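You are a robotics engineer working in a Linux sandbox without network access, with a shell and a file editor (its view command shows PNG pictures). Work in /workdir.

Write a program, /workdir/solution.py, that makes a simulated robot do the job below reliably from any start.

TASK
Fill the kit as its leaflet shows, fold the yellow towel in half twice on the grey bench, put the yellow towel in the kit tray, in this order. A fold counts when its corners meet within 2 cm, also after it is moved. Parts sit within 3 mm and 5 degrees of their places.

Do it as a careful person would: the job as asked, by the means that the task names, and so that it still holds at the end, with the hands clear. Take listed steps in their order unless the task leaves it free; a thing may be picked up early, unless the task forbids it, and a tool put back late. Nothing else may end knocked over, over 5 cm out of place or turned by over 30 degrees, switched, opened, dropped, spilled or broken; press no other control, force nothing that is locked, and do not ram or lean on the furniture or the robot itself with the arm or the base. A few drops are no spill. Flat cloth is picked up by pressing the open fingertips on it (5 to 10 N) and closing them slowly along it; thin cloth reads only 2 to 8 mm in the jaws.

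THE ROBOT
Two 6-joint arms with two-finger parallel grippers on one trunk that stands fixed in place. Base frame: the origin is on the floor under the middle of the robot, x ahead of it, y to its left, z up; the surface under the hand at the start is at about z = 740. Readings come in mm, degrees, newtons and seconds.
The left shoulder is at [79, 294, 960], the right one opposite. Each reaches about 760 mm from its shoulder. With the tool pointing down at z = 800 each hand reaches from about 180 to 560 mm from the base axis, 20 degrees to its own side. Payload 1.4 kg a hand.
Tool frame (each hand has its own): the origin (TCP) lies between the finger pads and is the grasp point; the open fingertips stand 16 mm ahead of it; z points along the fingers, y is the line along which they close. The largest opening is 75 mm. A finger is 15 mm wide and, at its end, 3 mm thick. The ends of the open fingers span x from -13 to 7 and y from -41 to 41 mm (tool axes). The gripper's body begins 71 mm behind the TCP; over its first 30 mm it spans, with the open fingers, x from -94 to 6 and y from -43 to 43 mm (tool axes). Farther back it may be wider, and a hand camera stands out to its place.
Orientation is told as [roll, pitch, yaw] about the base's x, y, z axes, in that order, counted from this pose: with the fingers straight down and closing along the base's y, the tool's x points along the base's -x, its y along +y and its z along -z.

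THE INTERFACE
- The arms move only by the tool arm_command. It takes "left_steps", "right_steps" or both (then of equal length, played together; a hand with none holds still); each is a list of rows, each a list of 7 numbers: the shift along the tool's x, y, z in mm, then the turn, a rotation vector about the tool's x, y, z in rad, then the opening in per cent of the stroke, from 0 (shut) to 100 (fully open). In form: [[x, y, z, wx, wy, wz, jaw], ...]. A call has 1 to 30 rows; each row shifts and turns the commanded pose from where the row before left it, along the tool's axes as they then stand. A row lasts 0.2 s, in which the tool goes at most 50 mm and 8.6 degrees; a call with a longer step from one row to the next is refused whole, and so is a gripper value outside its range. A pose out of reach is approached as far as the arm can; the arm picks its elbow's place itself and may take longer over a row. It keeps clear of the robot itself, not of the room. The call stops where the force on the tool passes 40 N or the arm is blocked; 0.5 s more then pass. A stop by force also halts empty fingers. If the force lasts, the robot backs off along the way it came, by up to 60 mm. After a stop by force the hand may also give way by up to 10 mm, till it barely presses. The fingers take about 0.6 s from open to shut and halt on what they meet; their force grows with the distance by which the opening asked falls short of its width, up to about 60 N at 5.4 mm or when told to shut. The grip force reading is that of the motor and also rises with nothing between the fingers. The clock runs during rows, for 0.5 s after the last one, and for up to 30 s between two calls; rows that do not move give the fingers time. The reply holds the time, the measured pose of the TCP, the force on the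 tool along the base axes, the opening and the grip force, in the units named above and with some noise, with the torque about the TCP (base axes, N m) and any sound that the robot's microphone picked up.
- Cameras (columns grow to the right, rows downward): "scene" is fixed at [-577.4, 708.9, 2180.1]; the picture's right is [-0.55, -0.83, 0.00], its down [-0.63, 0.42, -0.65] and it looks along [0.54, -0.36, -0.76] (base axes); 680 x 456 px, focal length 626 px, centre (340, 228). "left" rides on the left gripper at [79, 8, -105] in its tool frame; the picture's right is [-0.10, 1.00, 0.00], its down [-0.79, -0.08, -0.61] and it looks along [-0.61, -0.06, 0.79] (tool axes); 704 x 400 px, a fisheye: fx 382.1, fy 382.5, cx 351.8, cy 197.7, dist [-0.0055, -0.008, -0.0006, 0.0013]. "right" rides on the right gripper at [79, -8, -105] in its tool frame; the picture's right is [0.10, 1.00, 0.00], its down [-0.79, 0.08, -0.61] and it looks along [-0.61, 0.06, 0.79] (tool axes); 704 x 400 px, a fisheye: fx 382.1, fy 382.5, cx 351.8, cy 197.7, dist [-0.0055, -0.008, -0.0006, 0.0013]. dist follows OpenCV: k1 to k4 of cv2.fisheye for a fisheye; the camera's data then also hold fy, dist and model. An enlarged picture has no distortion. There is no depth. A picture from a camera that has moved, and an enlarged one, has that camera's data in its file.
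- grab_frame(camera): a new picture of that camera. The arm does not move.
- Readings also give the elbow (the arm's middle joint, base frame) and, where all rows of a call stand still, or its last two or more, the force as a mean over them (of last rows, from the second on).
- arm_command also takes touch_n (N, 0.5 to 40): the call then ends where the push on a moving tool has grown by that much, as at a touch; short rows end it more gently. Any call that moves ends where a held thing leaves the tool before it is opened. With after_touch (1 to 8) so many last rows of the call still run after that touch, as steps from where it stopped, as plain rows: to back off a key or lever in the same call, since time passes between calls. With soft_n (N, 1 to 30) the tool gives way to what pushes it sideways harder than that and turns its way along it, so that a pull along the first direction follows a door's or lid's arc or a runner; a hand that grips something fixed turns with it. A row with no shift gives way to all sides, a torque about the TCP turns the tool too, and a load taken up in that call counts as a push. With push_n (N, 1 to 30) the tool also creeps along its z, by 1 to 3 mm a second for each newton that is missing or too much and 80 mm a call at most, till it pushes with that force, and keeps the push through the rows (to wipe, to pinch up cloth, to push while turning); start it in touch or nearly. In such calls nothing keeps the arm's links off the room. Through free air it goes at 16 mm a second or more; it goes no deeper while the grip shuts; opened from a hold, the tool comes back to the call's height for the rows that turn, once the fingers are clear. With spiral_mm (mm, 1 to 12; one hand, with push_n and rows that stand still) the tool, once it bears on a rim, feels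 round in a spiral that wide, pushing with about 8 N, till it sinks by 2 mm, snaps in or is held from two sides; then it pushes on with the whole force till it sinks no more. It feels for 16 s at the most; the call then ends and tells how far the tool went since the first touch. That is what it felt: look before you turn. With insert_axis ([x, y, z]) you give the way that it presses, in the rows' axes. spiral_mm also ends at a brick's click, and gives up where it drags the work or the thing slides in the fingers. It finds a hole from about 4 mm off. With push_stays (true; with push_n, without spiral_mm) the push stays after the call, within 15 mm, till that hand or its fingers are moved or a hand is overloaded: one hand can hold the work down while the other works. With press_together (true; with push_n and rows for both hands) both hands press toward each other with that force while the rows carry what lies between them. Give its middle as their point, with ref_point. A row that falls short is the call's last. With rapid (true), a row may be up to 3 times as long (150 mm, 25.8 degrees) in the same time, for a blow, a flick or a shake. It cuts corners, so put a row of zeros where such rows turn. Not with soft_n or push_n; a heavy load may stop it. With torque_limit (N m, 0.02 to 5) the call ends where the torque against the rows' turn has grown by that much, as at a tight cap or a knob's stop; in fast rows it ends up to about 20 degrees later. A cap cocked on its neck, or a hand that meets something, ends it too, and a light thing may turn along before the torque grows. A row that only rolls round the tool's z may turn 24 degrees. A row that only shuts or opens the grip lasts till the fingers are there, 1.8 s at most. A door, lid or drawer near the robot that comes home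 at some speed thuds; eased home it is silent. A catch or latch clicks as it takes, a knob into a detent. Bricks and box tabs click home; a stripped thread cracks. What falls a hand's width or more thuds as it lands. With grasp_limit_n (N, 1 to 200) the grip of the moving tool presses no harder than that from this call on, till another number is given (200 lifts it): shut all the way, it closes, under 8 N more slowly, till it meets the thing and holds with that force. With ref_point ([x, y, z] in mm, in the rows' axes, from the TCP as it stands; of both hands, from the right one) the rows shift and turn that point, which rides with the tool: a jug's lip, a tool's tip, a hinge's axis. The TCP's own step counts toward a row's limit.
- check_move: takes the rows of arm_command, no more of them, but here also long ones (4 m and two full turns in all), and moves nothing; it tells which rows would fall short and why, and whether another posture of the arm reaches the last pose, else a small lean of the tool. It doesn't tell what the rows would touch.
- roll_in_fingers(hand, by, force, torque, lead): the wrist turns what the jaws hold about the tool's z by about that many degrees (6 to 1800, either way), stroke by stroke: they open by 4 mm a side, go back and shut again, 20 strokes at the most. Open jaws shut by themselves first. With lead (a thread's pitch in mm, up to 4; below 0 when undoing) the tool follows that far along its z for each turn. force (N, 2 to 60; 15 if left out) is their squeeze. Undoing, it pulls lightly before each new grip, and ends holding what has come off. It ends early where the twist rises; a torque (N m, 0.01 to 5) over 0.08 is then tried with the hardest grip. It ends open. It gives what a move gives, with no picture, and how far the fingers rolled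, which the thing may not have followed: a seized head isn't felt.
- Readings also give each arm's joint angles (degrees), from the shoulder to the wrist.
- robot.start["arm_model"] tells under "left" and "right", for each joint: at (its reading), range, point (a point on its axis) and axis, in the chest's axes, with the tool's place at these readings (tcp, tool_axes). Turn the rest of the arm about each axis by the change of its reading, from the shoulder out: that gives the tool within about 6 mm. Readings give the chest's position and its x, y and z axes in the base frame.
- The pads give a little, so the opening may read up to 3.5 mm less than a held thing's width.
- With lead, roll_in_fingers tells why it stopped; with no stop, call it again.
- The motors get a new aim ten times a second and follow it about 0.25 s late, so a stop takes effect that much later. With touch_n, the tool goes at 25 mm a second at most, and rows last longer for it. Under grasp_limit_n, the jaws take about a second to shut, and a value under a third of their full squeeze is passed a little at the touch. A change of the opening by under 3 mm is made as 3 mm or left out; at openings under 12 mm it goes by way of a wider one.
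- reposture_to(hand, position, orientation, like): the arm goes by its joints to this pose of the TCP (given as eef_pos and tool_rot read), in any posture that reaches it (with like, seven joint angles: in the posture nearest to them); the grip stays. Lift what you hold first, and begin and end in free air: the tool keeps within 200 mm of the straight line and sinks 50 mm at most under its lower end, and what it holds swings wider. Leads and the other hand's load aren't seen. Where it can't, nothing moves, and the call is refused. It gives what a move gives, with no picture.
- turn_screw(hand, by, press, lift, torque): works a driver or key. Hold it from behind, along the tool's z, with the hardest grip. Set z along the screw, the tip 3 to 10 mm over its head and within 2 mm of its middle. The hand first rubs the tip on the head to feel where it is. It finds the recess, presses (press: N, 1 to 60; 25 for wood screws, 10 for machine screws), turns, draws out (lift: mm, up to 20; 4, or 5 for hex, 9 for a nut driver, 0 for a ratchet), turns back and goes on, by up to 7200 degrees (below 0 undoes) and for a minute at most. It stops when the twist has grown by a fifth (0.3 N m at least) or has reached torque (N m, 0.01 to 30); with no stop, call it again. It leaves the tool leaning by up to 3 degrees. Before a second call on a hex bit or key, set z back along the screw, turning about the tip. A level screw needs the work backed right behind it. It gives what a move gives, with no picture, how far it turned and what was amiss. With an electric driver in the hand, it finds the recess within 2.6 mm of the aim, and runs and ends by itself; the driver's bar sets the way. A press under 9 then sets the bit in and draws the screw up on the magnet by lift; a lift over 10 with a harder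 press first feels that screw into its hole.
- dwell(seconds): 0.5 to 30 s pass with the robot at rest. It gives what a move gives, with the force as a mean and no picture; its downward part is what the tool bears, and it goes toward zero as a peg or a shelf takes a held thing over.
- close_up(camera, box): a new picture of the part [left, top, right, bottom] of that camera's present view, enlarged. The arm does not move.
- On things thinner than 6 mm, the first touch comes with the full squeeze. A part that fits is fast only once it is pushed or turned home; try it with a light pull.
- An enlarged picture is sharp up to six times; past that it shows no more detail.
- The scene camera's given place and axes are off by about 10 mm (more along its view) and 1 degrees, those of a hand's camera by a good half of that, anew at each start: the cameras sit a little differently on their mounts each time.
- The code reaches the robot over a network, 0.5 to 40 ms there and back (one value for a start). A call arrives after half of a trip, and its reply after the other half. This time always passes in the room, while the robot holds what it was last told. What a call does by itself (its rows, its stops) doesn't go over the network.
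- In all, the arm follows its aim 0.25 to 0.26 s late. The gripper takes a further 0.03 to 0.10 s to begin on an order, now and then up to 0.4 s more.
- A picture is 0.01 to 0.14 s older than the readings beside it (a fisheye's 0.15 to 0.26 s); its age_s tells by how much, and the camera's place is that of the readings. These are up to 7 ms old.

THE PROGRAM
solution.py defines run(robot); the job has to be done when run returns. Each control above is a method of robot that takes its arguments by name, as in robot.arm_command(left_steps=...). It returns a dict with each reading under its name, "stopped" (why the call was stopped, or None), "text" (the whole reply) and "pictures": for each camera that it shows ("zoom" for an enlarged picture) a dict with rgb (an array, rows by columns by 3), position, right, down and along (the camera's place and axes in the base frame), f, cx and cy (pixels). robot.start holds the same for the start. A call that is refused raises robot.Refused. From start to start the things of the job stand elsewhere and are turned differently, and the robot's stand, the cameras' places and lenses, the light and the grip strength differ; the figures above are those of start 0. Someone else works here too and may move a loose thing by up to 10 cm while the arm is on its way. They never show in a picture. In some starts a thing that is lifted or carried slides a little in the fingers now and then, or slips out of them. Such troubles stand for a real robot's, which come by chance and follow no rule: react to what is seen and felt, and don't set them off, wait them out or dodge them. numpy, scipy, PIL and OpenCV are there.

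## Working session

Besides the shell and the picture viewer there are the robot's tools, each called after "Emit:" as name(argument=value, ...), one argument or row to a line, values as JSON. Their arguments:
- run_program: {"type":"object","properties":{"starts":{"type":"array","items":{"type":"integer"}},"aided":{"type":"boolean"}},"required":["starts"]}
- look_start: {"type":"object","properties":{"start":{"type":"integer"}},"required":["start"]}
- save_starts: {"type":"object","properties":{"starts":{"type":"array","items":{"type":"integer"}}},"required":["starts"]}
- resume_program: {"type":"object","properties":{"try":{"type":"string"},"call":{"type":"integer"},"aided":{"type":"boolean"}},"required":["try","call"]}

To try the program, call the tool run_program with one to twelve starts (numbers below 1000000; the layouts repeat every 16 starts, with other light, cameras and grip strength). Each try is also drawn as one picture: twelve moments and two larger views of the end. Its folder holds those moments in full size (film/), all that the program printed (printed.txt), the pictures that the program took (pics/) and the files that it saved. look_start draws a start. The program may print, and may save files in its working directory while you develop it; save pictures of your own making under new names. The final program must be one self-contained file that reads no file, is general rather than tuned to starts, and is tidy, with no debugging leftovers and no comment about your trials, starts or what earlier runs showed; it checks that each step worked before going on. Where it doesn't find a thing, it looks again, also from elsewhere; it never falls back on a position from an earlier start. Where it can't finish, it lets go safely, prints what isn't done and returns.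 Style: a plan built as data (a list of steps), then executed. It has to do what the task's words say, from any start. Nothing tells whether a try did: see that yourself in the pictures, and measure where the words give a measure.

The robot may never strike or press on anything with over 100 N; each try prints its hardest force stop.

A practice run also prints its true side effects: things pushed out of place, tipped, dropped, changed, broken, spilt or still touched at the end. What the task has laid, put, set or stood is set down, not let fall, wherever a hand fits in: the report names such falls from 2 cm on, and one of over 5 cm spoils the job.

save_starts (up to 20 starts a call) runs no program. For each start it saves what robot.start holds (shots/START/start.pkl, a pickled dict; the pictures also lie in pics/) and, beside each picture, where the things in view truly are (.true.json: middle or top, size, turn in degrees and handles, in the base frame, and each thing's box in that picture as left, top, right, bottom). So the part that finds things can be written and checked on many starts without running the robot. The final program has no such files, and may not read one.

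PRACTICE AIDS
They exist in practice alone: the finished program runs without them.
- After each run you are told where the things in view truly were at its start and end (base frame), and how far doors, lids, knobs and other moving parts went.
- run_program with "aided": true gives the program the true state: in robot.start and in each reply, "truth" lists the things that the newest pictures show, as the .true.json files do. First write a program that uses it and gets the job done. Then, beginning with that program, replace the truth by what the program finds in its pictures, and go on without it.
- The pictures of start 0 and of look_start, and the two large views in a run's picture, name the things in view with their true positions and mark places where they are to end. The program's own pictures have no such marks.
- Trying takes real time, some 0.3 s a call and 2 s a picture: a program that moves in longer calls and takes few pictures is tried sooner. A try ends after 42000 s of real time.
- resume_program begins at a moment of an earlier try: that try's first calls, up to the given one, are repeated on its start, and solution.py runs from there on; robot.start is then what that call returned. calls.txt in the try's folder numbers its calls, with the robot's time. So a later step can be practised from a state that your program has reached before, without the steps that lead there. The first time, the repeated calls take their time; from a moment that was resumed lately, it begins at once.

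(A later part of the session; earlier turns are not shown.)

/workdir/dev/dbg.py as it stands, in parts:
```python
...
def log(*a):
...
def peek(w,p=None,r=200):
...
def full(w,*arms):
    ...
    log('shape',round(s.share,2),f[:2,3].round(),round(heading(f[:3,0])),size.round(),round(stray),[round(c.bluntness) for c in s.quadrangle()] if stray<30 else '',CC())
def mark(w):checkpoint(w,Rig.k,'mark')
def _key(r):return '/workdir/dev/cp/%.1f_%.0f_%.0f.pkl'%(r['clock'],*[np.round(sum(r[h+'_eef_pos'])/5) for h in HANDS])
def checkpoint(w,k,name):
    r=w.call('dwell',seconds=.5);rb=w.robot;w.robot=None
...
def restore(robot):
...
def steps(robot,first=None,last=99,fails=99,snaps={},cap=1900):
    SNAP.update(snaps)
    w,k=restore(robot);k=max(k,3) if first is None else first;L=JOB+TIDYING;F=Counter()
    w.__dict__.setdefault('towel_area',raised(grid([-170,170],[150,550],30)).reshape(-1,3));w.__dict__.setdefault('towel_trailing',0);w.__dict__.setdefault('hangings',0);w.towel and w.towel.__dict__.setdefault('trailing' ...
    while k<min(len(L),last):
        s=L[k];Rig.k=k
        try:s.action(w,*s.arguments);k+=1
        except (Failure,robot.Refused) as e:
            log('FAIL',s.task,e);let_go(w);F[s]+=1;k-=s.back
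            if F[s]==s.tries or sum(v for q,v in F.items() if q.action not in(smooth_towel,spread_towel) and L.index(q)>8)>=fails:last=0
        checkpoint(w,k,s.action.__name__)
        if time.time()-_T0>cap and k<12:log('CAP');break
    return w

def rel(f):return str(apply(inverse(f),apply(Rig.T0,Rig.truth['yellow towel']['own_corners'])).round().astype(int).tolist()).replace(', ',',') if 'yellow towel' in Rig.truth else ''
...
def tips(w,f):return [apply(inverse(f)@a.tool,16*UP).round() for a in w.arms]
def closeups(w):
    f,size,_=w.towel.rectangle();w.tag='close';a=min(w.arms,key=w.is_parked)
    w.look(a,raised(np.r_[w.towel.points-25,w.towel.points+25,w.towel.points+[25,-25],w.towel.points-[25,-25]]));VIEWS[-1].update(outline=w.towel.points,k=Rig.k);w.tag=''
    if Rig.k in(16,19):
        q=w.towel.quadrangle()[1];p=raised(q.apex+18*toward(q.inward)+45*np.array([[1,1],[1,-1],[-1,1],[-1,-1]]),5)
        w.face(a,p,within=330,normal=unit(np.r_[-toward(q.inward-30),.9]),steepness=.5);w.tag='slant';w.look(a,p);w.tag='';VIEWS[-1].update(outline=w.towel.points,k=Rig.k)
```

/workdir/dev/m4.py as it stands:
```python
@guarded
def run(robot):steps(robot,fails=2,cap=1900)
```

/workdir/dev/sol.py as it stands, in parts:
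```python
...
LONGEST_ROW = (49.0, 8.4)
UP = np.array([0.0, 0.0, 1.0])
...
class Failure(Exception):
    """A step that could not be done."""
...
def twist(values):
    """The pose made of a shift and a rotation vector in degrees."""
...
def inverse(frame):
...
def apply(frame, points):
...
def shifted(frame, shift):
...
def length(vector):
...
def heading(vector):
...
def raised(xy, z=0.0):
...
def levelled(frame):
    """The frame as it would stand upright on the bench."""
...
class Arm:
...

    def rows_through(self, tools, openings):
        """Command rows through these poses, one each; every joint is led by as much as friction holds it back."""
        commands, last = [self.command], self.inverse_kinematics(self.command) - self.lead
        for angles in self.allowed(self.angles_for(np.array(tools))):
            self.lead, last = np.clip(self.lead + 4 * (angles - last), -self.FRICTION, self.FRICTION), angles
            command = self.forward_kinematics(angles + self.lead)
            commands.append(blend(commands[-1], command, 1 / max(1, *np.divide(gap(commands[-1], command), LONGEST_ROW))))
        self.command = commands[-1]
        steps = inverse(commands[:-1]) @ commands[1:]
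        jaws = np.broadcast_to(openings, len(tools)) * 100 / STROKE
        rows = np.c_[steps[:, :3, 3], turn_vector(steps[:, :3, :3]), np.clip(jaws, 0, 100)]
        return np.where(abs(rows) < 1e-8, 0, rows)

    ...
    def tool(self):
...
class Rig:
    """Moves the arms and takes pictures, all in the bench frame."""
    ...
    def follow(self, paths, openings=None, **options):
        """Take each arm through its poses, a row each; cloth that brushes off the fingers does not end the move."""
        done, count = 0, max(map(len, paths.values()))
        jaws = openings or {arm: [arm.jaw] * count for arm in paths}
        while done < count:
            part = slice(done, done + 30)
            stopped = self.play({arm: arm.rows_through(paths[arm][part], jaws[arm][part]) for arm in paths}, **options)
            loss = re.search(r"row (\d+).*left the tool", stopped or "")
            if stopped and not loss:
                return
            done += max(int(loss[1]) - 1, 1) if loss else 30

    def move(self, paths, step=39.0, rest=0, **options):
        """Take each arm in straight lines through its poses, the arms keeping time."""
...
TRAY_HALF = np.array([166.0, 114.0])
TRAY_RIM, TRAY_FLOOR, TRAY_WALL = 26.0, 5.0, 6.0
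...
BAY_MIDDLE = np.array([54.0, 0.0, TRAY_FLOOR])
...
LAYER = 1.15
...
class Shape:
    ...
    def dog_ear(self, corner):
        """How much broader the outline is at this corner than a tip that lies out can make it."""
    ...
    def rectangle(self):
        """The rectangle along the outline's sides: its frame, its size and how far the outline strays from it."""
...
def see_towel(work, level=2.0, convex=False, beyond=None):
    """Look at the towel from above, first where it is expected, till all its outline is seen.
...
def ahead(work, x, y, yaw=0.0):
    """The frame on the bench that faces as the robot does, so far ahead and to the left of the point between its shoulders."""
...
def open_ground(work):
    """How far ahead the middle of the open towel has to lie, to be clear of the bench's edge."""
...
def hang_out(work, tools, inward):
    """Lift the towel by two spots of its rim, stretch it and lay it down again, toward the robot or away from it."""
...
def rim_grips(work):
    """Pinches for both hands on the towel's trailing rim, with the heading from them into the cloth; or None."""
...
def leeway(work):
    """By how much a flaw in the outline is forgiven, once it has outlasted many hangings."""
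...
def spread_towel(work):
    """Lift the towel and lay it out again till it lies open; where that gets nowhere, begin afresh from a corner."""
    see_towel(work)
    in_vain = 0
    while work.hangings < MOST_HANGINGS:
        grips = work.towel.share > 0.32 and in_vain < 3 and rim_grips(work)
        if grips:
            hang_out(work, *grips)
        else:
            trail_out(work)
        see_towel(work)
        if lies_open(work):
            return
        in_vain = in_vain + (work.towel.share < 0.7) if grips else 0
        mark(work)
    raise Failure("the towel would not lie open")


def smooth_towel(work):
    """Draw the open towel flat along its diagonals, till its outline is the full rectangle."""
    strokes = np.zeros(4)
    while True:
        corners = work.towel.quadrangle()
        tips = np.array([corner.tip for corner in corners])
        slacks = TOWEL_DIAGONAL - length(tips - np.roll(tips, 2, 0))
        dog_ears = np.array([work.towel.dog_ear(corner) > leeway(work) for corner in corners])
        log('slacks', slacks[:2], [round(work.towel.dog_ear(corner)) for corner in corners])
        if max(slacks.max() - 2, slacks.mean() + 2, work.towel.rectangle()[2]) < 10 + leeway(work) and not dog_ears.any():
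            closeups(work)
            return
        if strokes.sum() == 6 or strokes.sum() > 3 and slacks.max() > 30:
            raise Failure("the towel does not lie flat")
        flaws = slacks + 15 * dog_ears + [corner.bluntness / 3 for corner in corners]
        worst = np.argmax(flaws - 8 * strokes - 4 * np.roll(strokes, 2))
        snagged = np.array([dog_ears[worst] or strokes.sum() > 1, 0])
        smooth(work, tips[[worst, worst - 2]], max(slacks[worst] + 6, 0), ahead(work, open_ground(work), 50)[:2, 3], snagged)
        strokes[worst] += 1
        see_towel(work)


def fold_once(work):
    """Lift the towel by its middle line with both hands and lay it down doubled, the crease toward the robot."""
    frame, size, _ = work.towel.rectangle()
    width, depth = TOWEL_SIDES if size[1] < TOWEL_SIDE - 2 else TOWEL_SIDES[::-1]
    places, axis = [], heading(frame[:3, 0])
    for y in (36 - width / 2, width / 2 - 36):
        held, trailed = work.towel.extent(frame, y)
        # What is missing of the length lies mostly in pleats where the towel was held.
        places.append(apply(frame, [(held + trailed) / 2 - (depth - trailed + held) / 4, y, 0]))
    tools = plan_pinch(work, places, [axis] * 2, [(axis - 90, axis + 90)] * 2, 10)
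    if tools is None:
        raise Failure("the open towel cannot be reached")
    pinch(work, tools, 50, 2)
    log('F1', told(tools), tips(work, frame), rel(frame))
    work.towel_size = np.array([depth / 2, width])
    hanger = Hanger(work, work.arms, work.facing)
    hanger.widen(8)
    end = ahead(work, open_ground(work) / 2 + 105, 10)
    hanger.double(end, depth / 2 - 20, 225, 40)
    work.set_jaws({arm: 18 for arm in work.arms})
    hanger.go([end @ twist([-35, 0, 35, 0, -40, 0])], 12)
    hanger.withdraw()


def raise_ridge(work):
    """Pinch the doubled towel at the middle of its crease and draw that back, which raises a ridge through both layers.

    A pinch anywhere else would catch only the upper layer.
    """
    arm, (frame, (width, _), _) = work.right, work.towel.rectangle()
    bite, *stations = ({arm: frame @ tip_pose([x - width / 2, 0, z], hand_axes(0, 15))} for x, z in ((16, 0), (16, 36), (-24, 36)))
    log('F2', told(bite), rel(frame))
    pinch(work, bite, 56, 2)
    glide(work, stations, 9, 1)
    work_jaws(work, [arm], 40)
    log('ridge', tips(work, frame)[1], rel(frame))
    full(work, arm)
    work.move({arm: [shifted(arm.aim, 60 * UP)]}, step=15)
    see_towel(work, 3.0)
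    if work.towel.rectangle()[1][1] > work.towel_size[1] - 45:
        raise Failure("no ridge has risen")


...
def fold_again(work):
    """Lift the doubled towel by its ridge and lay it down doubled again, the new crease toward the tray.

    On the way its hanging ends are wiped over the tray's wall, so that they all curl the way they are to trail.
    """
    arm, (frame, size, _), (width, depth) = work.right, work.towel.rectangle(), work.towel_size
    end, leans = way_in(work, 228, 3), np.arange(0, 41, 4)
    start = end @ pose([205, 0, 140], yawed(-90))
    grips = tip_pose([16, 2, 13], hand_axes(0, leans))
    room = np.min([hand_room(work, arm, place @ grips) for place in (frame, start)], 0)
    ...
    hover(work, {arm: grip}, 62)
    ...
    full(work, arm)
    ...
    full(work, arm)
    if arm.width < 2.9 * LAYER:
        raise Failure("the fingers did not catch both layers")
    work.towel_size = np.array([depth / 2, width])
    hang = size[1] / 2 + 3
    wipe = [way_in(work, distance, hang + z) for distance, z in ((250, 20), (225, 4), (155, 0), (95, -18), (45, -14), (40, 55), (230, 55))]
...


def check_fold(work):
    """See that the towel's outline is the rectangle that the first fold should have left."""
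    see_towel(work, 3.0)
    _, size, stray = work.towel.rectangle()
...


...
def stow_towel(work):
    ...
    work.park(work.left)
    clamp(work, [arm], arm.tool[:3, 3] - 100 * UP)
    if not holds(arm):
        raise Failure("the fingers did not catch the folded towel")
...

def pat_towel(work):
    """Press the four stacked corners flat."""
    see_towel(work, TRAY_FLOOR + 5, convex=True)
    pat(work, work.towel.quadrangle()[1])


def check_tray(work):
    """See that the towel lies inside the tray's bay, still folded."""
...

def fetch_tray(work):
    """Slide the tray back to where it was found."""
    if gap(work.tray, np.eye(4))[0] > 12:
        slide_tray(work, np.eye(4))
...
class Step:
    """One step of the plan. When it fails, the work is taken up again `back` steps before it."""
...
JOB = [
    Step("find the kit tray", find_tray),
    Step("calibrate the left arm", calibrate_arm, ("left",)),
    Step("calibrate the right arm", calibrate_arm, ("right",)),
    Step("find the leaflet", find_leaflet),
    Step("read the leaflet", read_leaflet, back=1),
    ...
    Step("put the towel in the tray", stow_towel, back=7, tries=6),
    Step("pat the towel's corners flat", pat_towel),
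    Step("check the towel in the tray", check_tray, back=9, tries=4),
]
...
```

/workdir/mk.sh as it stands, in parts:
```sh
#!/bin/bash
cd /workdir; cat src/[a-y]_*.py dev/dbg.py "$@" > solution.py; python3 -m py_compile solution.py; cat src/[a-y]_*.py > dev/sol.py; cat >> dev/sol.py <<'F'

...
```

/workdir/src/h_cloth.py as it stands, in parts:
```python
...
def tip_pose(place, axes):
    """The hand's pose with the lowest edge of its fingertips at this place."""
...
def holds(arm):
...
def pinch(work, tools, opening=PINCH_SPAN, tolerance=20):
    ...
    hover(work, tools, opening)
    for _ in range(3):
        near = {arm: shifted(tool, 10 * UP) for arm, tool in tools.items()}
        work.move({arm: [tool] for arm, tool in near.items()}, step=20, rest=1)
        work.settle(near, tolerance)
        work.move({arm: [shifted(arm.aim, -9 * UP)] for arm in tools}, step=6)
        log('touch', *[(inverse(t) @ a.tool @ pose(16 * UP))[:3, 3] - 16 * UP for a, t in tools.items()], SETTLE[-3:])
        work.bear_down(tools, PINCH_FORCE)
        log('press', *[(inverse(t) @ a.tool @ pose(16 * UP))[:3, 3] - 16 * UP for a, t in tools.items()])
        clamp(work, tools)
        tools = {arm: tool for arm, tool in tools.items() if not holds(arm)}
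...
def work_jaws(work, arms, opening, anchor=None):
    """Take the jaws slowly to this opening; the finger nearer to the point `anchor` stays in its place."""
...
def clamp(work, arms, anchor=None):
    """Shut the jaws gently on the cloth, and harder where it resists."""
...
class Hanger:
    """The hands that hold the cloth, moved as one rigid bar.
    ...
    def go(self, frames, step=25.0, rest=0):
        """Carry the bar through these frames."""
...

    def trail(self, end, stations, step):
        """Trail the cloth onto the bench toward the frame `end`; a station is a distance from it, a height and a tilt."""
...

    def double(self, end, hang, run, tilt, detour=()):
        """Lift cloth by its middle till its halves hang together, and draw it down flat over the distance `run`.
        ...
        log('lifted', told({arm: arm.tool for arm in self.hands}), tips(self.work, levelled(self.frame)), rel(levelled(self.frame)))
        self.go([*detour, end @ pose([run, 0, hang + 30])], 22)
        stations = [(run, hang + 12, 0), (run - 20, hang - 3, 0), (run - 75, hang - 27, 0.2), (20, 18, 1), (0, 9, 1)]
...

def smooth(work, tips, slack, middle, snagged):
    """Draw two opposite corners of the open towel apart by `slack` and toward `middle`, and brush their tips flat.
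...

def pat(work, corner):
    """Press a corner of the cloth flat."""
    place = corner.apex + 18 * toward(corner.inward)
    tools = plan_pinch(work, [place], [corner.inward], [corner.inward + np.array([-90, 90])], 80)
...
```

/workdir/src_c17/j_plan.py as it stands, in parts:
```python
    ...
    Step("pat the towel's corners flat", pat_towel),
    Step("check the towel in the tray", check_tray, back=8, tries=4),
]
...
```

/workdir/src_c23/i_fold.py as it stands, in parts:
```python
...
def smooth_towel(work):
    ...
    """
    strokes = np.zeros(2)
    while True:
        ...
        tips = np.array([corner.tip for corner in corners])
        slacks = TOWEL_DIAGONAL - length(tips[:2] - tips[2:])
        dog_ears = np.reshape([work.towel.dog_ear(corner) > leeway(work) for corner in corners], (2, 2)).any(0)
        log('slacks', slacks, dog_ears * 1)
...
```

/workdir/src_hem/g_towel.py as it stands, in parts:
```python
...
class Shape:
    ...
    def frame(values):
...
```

```bash
cd /workdir; awk -F: '$1>=236&&$1<=262' runs/159_start13/out.txt | grep -E "pair|taut|release|STOP|hung|laid|open" | cut -c1-150; (cd dev; python3 w1.py '^159' | cut -c1-200); python3 dev/w7.py '^159_start(7|14)'
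./ed <<'EOF'
a=F('a')
a.rep('def rows_through(self, tools, openings):','def rows_through(self, tools, openings, longest):')
a.rep('command), LONGEST_ROW))))','command), longest))))')
a.rep('''        while done < count:
''','''        longest = np.multiply(LONGEST_ROW, 3 if options.get("rapid") else 1)
        while done < count:
''')
a.rep('jaws[arm][part]) for','jaws[arm][part], longest) for')
h=F('h')
old=open('/workdir/src_c23/h_cloth.py').read()
h.sub('def smooth(work',None,old[old.index('def smooth(work'):old.index('\n\ndef pat(work')])
h.rep('''    def trail(self''','''    def shake(self, swings):
        """Flap the hanging cloth, which throws open what is turned in."""
        paths = {arm: [shifted(arm.aim, x * self.frame[:3, 0]) for x in (*swings, *[0] * 8)] for arm in self.hands}
        self.work.follow(paths, rapid=True)

    def trail(self''')
h.rep('tilt, detour=())','tilt)').rep('[*detour, end','[end')
i=F('i')
i.sub('''        if strokes.sum() == 6''','        see_towel(work)\n\n\ndef fold_once','''        if strokes.sum() == 4 or (dog_ears * strokes > (slacks > 30)).any():
            raise Failure("the towel does not lie flat")
        diagonal = np.argmax(slacks + 15 * dog_ears - 5 * strokes)
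        smooth(work, tips[diagonal::2], max(slacks[diagonal] + 6, 0), ahead(work, open_ground(work), 50)[:2, 3])
        strokes[diagonal] += 1
''')
i.rep('strokes = np.zeros(4)','strokes = np.zeros(2)').rep('length(tips - np.roll(tips, 2, 0))','length(tips[:2] - tips[2:])')
i.rep('np.array([work.towel.dog_ear(corner) > leeway(work) for corner in corners])','np.reshape([work.towel.dog_ear(corner) > leeway(work) for corner in corners], (2, 2)).any(0)')
i.rep('''till its outline is the full rectangle."""''','''till its outline is the full rectangle.

    A corner that stays turned in lies under the cloth, where no stroke reaches it.
    """''')
i.rep('''    for y in (36 - width / 2, width / 2 - 36):
''','''    # The second fold will push the upper right corner out a little, so that one is left short.
    for y, allowance in ((36 - width / 2, 3), (width / 2 - 36, 0)):
''').rep('- (depth - trailed + held) / 4, y, 0]','- (depth - trailed + held) / 4 + allowance, y, 0]')
i.rep('tip_pose([x - width / 2, 0, z]','tip_pose([x - width / 2, 2, z]').rep('tip_pose([16, 2, 13]','tip_pose([16, 3, 11]').rep('2.9 * LAYER','2.5 * LAYER')
i.rep('''toward the tray.

    On the way its hanging ends are wiped over the tray's wall, so that they all curl the way they are to trail.
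''','''toward the tray.

    The crease is left standing up, so that the fingers can take all four layers again.
''')
i.sub('    hang = size[1] / 2 + 3','\n\ndef check_fold','''    hanger = Hanger(work, [arm], heading(frame[:3, 1]))
    hanger.double(end, size[1] / 2 + 3, 205, 0)
    hanger.go([end], 4, 1)
    full(work, arm)
    work_jaws(work, [arm], 12)
    arm.jaw = 40
    hanger.go([end @ twist([-2, 0, 9, 0, -18, 0])], 5, 1)
    full(work, arm)
''')
i.rep('''    clamp(work, [arm], arm.tool[:3, 3] - 100 * UP)
    if not holds(arm):''','''    full(work, arm)
    work.move({arm: [shifted(arm.aim, -4 * UP)]})
    clamp(work, [arm])
    full(work, arm)
    if not holds(arm):''')
i.sub('def pat_towel','def check_tray','')
i.sub('''    see_towel(work, TRAY_FLOOR + 5, convex=True)
    _, size''','\n\ndef fetch_tray','''    for _ in range(3):
        see_towel(work, TRAY_FLOOR + 5, convex=True)
        _, size, stray = work.towel.rectangle()
        inside = abs(apply(inverse(work.tray), raised(work.towel.points)) - BAY_MIDDLE).max() < TRAY_HALF[1]
        closeups(work)
        if inside and max(*abs(size - work.towel_size), stray) < 18:
            return
    raise Failure("the towel does not lie folded in the bay")
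''')
j=F('j')
j.rep('''    Step("pat the towel's corners flat", pat_towel),\n''','').rep('check_tray, back=9','check_tray, back=8')
d=F('dev/dbg.py')
d.rep('Rig.k in(16,19)','Rig.k in(16,18)')
d.rep("def mark(w):checkpoint(w,Rig.k,'mark')","""def mark(w):
    checkpoint(w,Rig.k,'mark')
    if time.time()-_T0>getattr(Rig,'cap',9999):raise Failure('CAP')""")
d.rep("SNAP.update(snaps)","SNAP.update(snaps);Rig.cap=cap")
EOF
cat > dev/m5.py <<'E'
@guarded
def run(robot):
    w,k=restore(robot);Rig.k=10
    _lay=Hanger.lay_out
    def lay(self,*a):
        log('before',rel(levelled(self.frame)));peek(w,raised(self.place,170))
        for name,s in(('A',(24,-24)*4),('B',(45,-45)*3),('D',(70,-70)*3),('C',(50,0,-50,0)*2)):
            t=w.last.get('clock');self.shake(s);log(name,t,w.last.get('clock'),[a.width for a in w.arms],rel(levelled(self.frame)));peek(w,raised(self.place,170))
        _lay(self,*a)
    Hanger.lay_out=lay
    see_towel(w);hang_out(w,*rim_grips(w));see_towel(w)
    for Rig.k in range(11,19):
        try:JOB[Rig.k].action(w)
        except Failure as e:log('FAIL',e)
        checkpoint(w,Rig.k+1,'x')
E
./mk.sh dev/m5.py; grep "CP next 10" runs/159_start0/out.txt
```

```text
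236: pair [19. 252. 106. 360.] 139 141 ['r', 39, 42, 0, 'l', -107, 6, 0]
245: STOP stopped in row 11 left hand: the held thing left the tool; the commanded pose is now the measured one
250: taut 184.51 172.06
250: release ['r', 74, 36, 0, 'l', -72, 0, 0]
251: hung 4.6/11.8N z303 3.0/31.1N z313 [[-223,264,133],[-207,204,324],[-165,-20,298],[-238,-7,141]]
252: laid 4.6/12.2N z55 3.0/31.2N z54 [[-65,253,1],[111,191,67],[123,-37,26],[-24,-15,1]]
255: STOP stopped in row 14 left hand: the force on the tool passed its limit at 58 N the readings are from after the stop; the commanded pose is now 
255: open 61.1/0.2N z9 61.4/0.1N z15 [[-70,254,1],[65,213,10],[100,-34,1],[-21,-15,1]]
159 11 +1 L327 z 1, 6 pos   8 pin   5 hang   0 end   2 | sh   2   1   0 || L328 z 1, 1 pos   7 pin   3 hang   4 end   4 | sh   2   1   1
159 12 -1 L303 z 2,16 pos  22 pin   8 hang   7 end   6 | sh  -7  -7   0 || L314 z 6, 1 pos  -3 pin  -3 hang  -3 end  -1 | sh  -4  -5  -4
159 13 +1 L311 z 1, 1 pos   7 pin   1 hang   3 end   5 | sh  -2  -1   2 || L314 z 4, 2 pos  -2 pin   4 hang   0 end   1 | sh   2   2   4
159 14 -1 L308 z 1,12 pos  -2 pin  -3 hang  -4 end  13 | sh  -4 -11 -17 || L306 z13, 1 pos   0 pin  -5 hang  -4 end  -3 | sh  -9  -7 -10
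159 15 -1 L309 z 1,14 pos  10 pin   3 hang   2 end   4 | sh -10  -7   0 || L315 z 1, 1 pos   1 pin  -3 hang  -7 end  -2 | sh  -4   0   2
159  4 +1 L309 z 1, 1 pos   0 pin   5 hang   6 end   4 | sh   6   4   4 || L313 z 1, 1 pos   4 pin   2 hang  -2 end   1 | sh   1  -1   1
159  6 +1 L310 z 1, 7 pos   7 pin   8 hang   3 end   3 | sh   1  -6   1 || L308 z 1, 3 pos   4 pin   0 hang  -1 end   1 | sh   0   0   1
159  7 +1 L324 z17, 1 pos   0 pin  23 hang  13 end  20 | sh   8  14  10 || L332 z 1, 1 pos   2 pin   6 hang   1 end   0 | sh  10  11   9

 159 14 316: 315x336/7 [8, 4, 0, 5] [1, 1] sides [326 309 333 307] z [ 1 12  1 13] F1 157x335/6 e 18,22 > 24 > 25
 159 7 343: 331x311/9 [6, -3, 4, 3] [9, -1] sides [333 315 324 311] z [ 1 17  1  1] F1 165x318/7 e 10,27 > 59 > 22177: CP next 10 make_room t 247.3 255
207: CP next 10 mark t 333.7 447
237: CP next 10 mark t 423.9 629
359: CP next 10 smooth_towel t 782.2 1122
468: CP next 10 smooth_towel t 1095.4 1618
593: CP next 10 smooth_towel t 1470.2 2059
```

```bash
cd /workdir && ls && cat dev/m5.py && cat go.sh mk.sh && wc -l src/*.py
```

```text
__pycache__
dev
ed
fl.sh
go.sh
l1.sh
lg.sh
mk.sh
pics
rn.sh
runs
rv.sh
shots
sm.py
solution.py
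src
src_bite
src_c15
src_c16
src_c17
src_c19
src_c21
src_c22
src_c23
src_face
src_hem
src_mid
src_pull
src_ridge
src_two
start0
vt.sh
@guarded
def run(robot):
    w,k=restore(robot);Rig.k=10
    _lay=Hanger.lay_out
    def lay(self,*a):
        log('before',rel(levelled(self.frame)));peek(w,raised(self.place,170))
        for name,s in(('A',(24,-24)*4),('B',(45,-45)*3),('D',(70,-70)*3),('C',(50,0,-50,0)*2)):
            t=w.last.get('clock');self.shake(s);log(name,t,w.last.get('clock'),[a.width for a in w.arms],rel(levelled(self.frame)));peek(w,raised(self.place,170))
        _lay(self,*a)
    Hanger.lay_out=lay
    see_towel(w);hang_out(w,*rim_grips(w));see_towel(w)
    for Rig.k in range(11,19):
        try:JOB[Rig.k].action(w)
        except Failure as e:log('FAIL',e)
        checkpoint(w,Rig.k+1,'x')
#!/bin/bash
cd /workdir; printf '@guarded\ndef run(robot):steps(robot,%s)\n' "$1" > dev/m4.py; ./mk.sh dev/m4.py
#!/bin/bash
cd /workdir; cat src/[a-y]_*.py dev/dbg.py "$@" > solution.py; python3 -m py_compile solution.py; cat src/[a-y]_*.py > dev/sol.py; cat >> dev/sol.py <<'F'

import pickle
np.set_printoptions(precision=1,suppress=True,linewidth=200)
VIEWS=[{}]
def log(*a):print(*a)
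def views(run):
    L=pickle.load(open(f'/workdir/runs/{run}/views.pkl','rb'))
    for l in L:
        v=View.__new__(View);v.__dict__.update(l['view']);
        if v.rgb.ndim<3:v.rgb=cv2.imdecode(v.rgb,-1);v.clear=cv2.imdecode(v.clear,-1)
        v.clear=v.clear.astype(np.float32);l['view']=v
    return L
def TT(truth):
    t=truth['kit tray'];return inverse(pose([*t['centre'][:2],740],yawed(t['yaw']+90)))
def _mk(c,d):o=c.__new__(c);o.__dict__.update(d);return o
def _work(d):
    w=_mk(Workplace,d);w.left,w.right=w.arms=[_mk(Arm,{**a,'lens':_mk(View,a['lens'])}) for a in d['arms']];w.orders=[_mk(Part,o) for o in d['orders']]
    w.parts={w.orders[i]:_mk(Part,p) for i,p in d['parts'].items()};w.filled={w.orders[i] for i in d['filled']};w.towel=d['towel'] and _mk(Shape,d['towel']);return w
def cp(run,n):return _work(pickle.load(open(f'/workdir/runs/{run}/cp{n}.pkl','rb'))['w'])
def say(*a):pass
F
echo "def rel(*a):return ''" >> dev/sol.py
grep '^def told' dev/dbg.py >> dev/sol.py
   497 src/a_base.py
   158 src/b_tray.py
   218 src/c_cell.py
   281 src/d_parts.py
    83 src/e_leaflet.py
   301 src/f_kit.py
   187 src/g_towel.py
   283 src/h_cloth.py
   282 src/i_fold.py
   100 src/j_plan.py
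  2390 total
```

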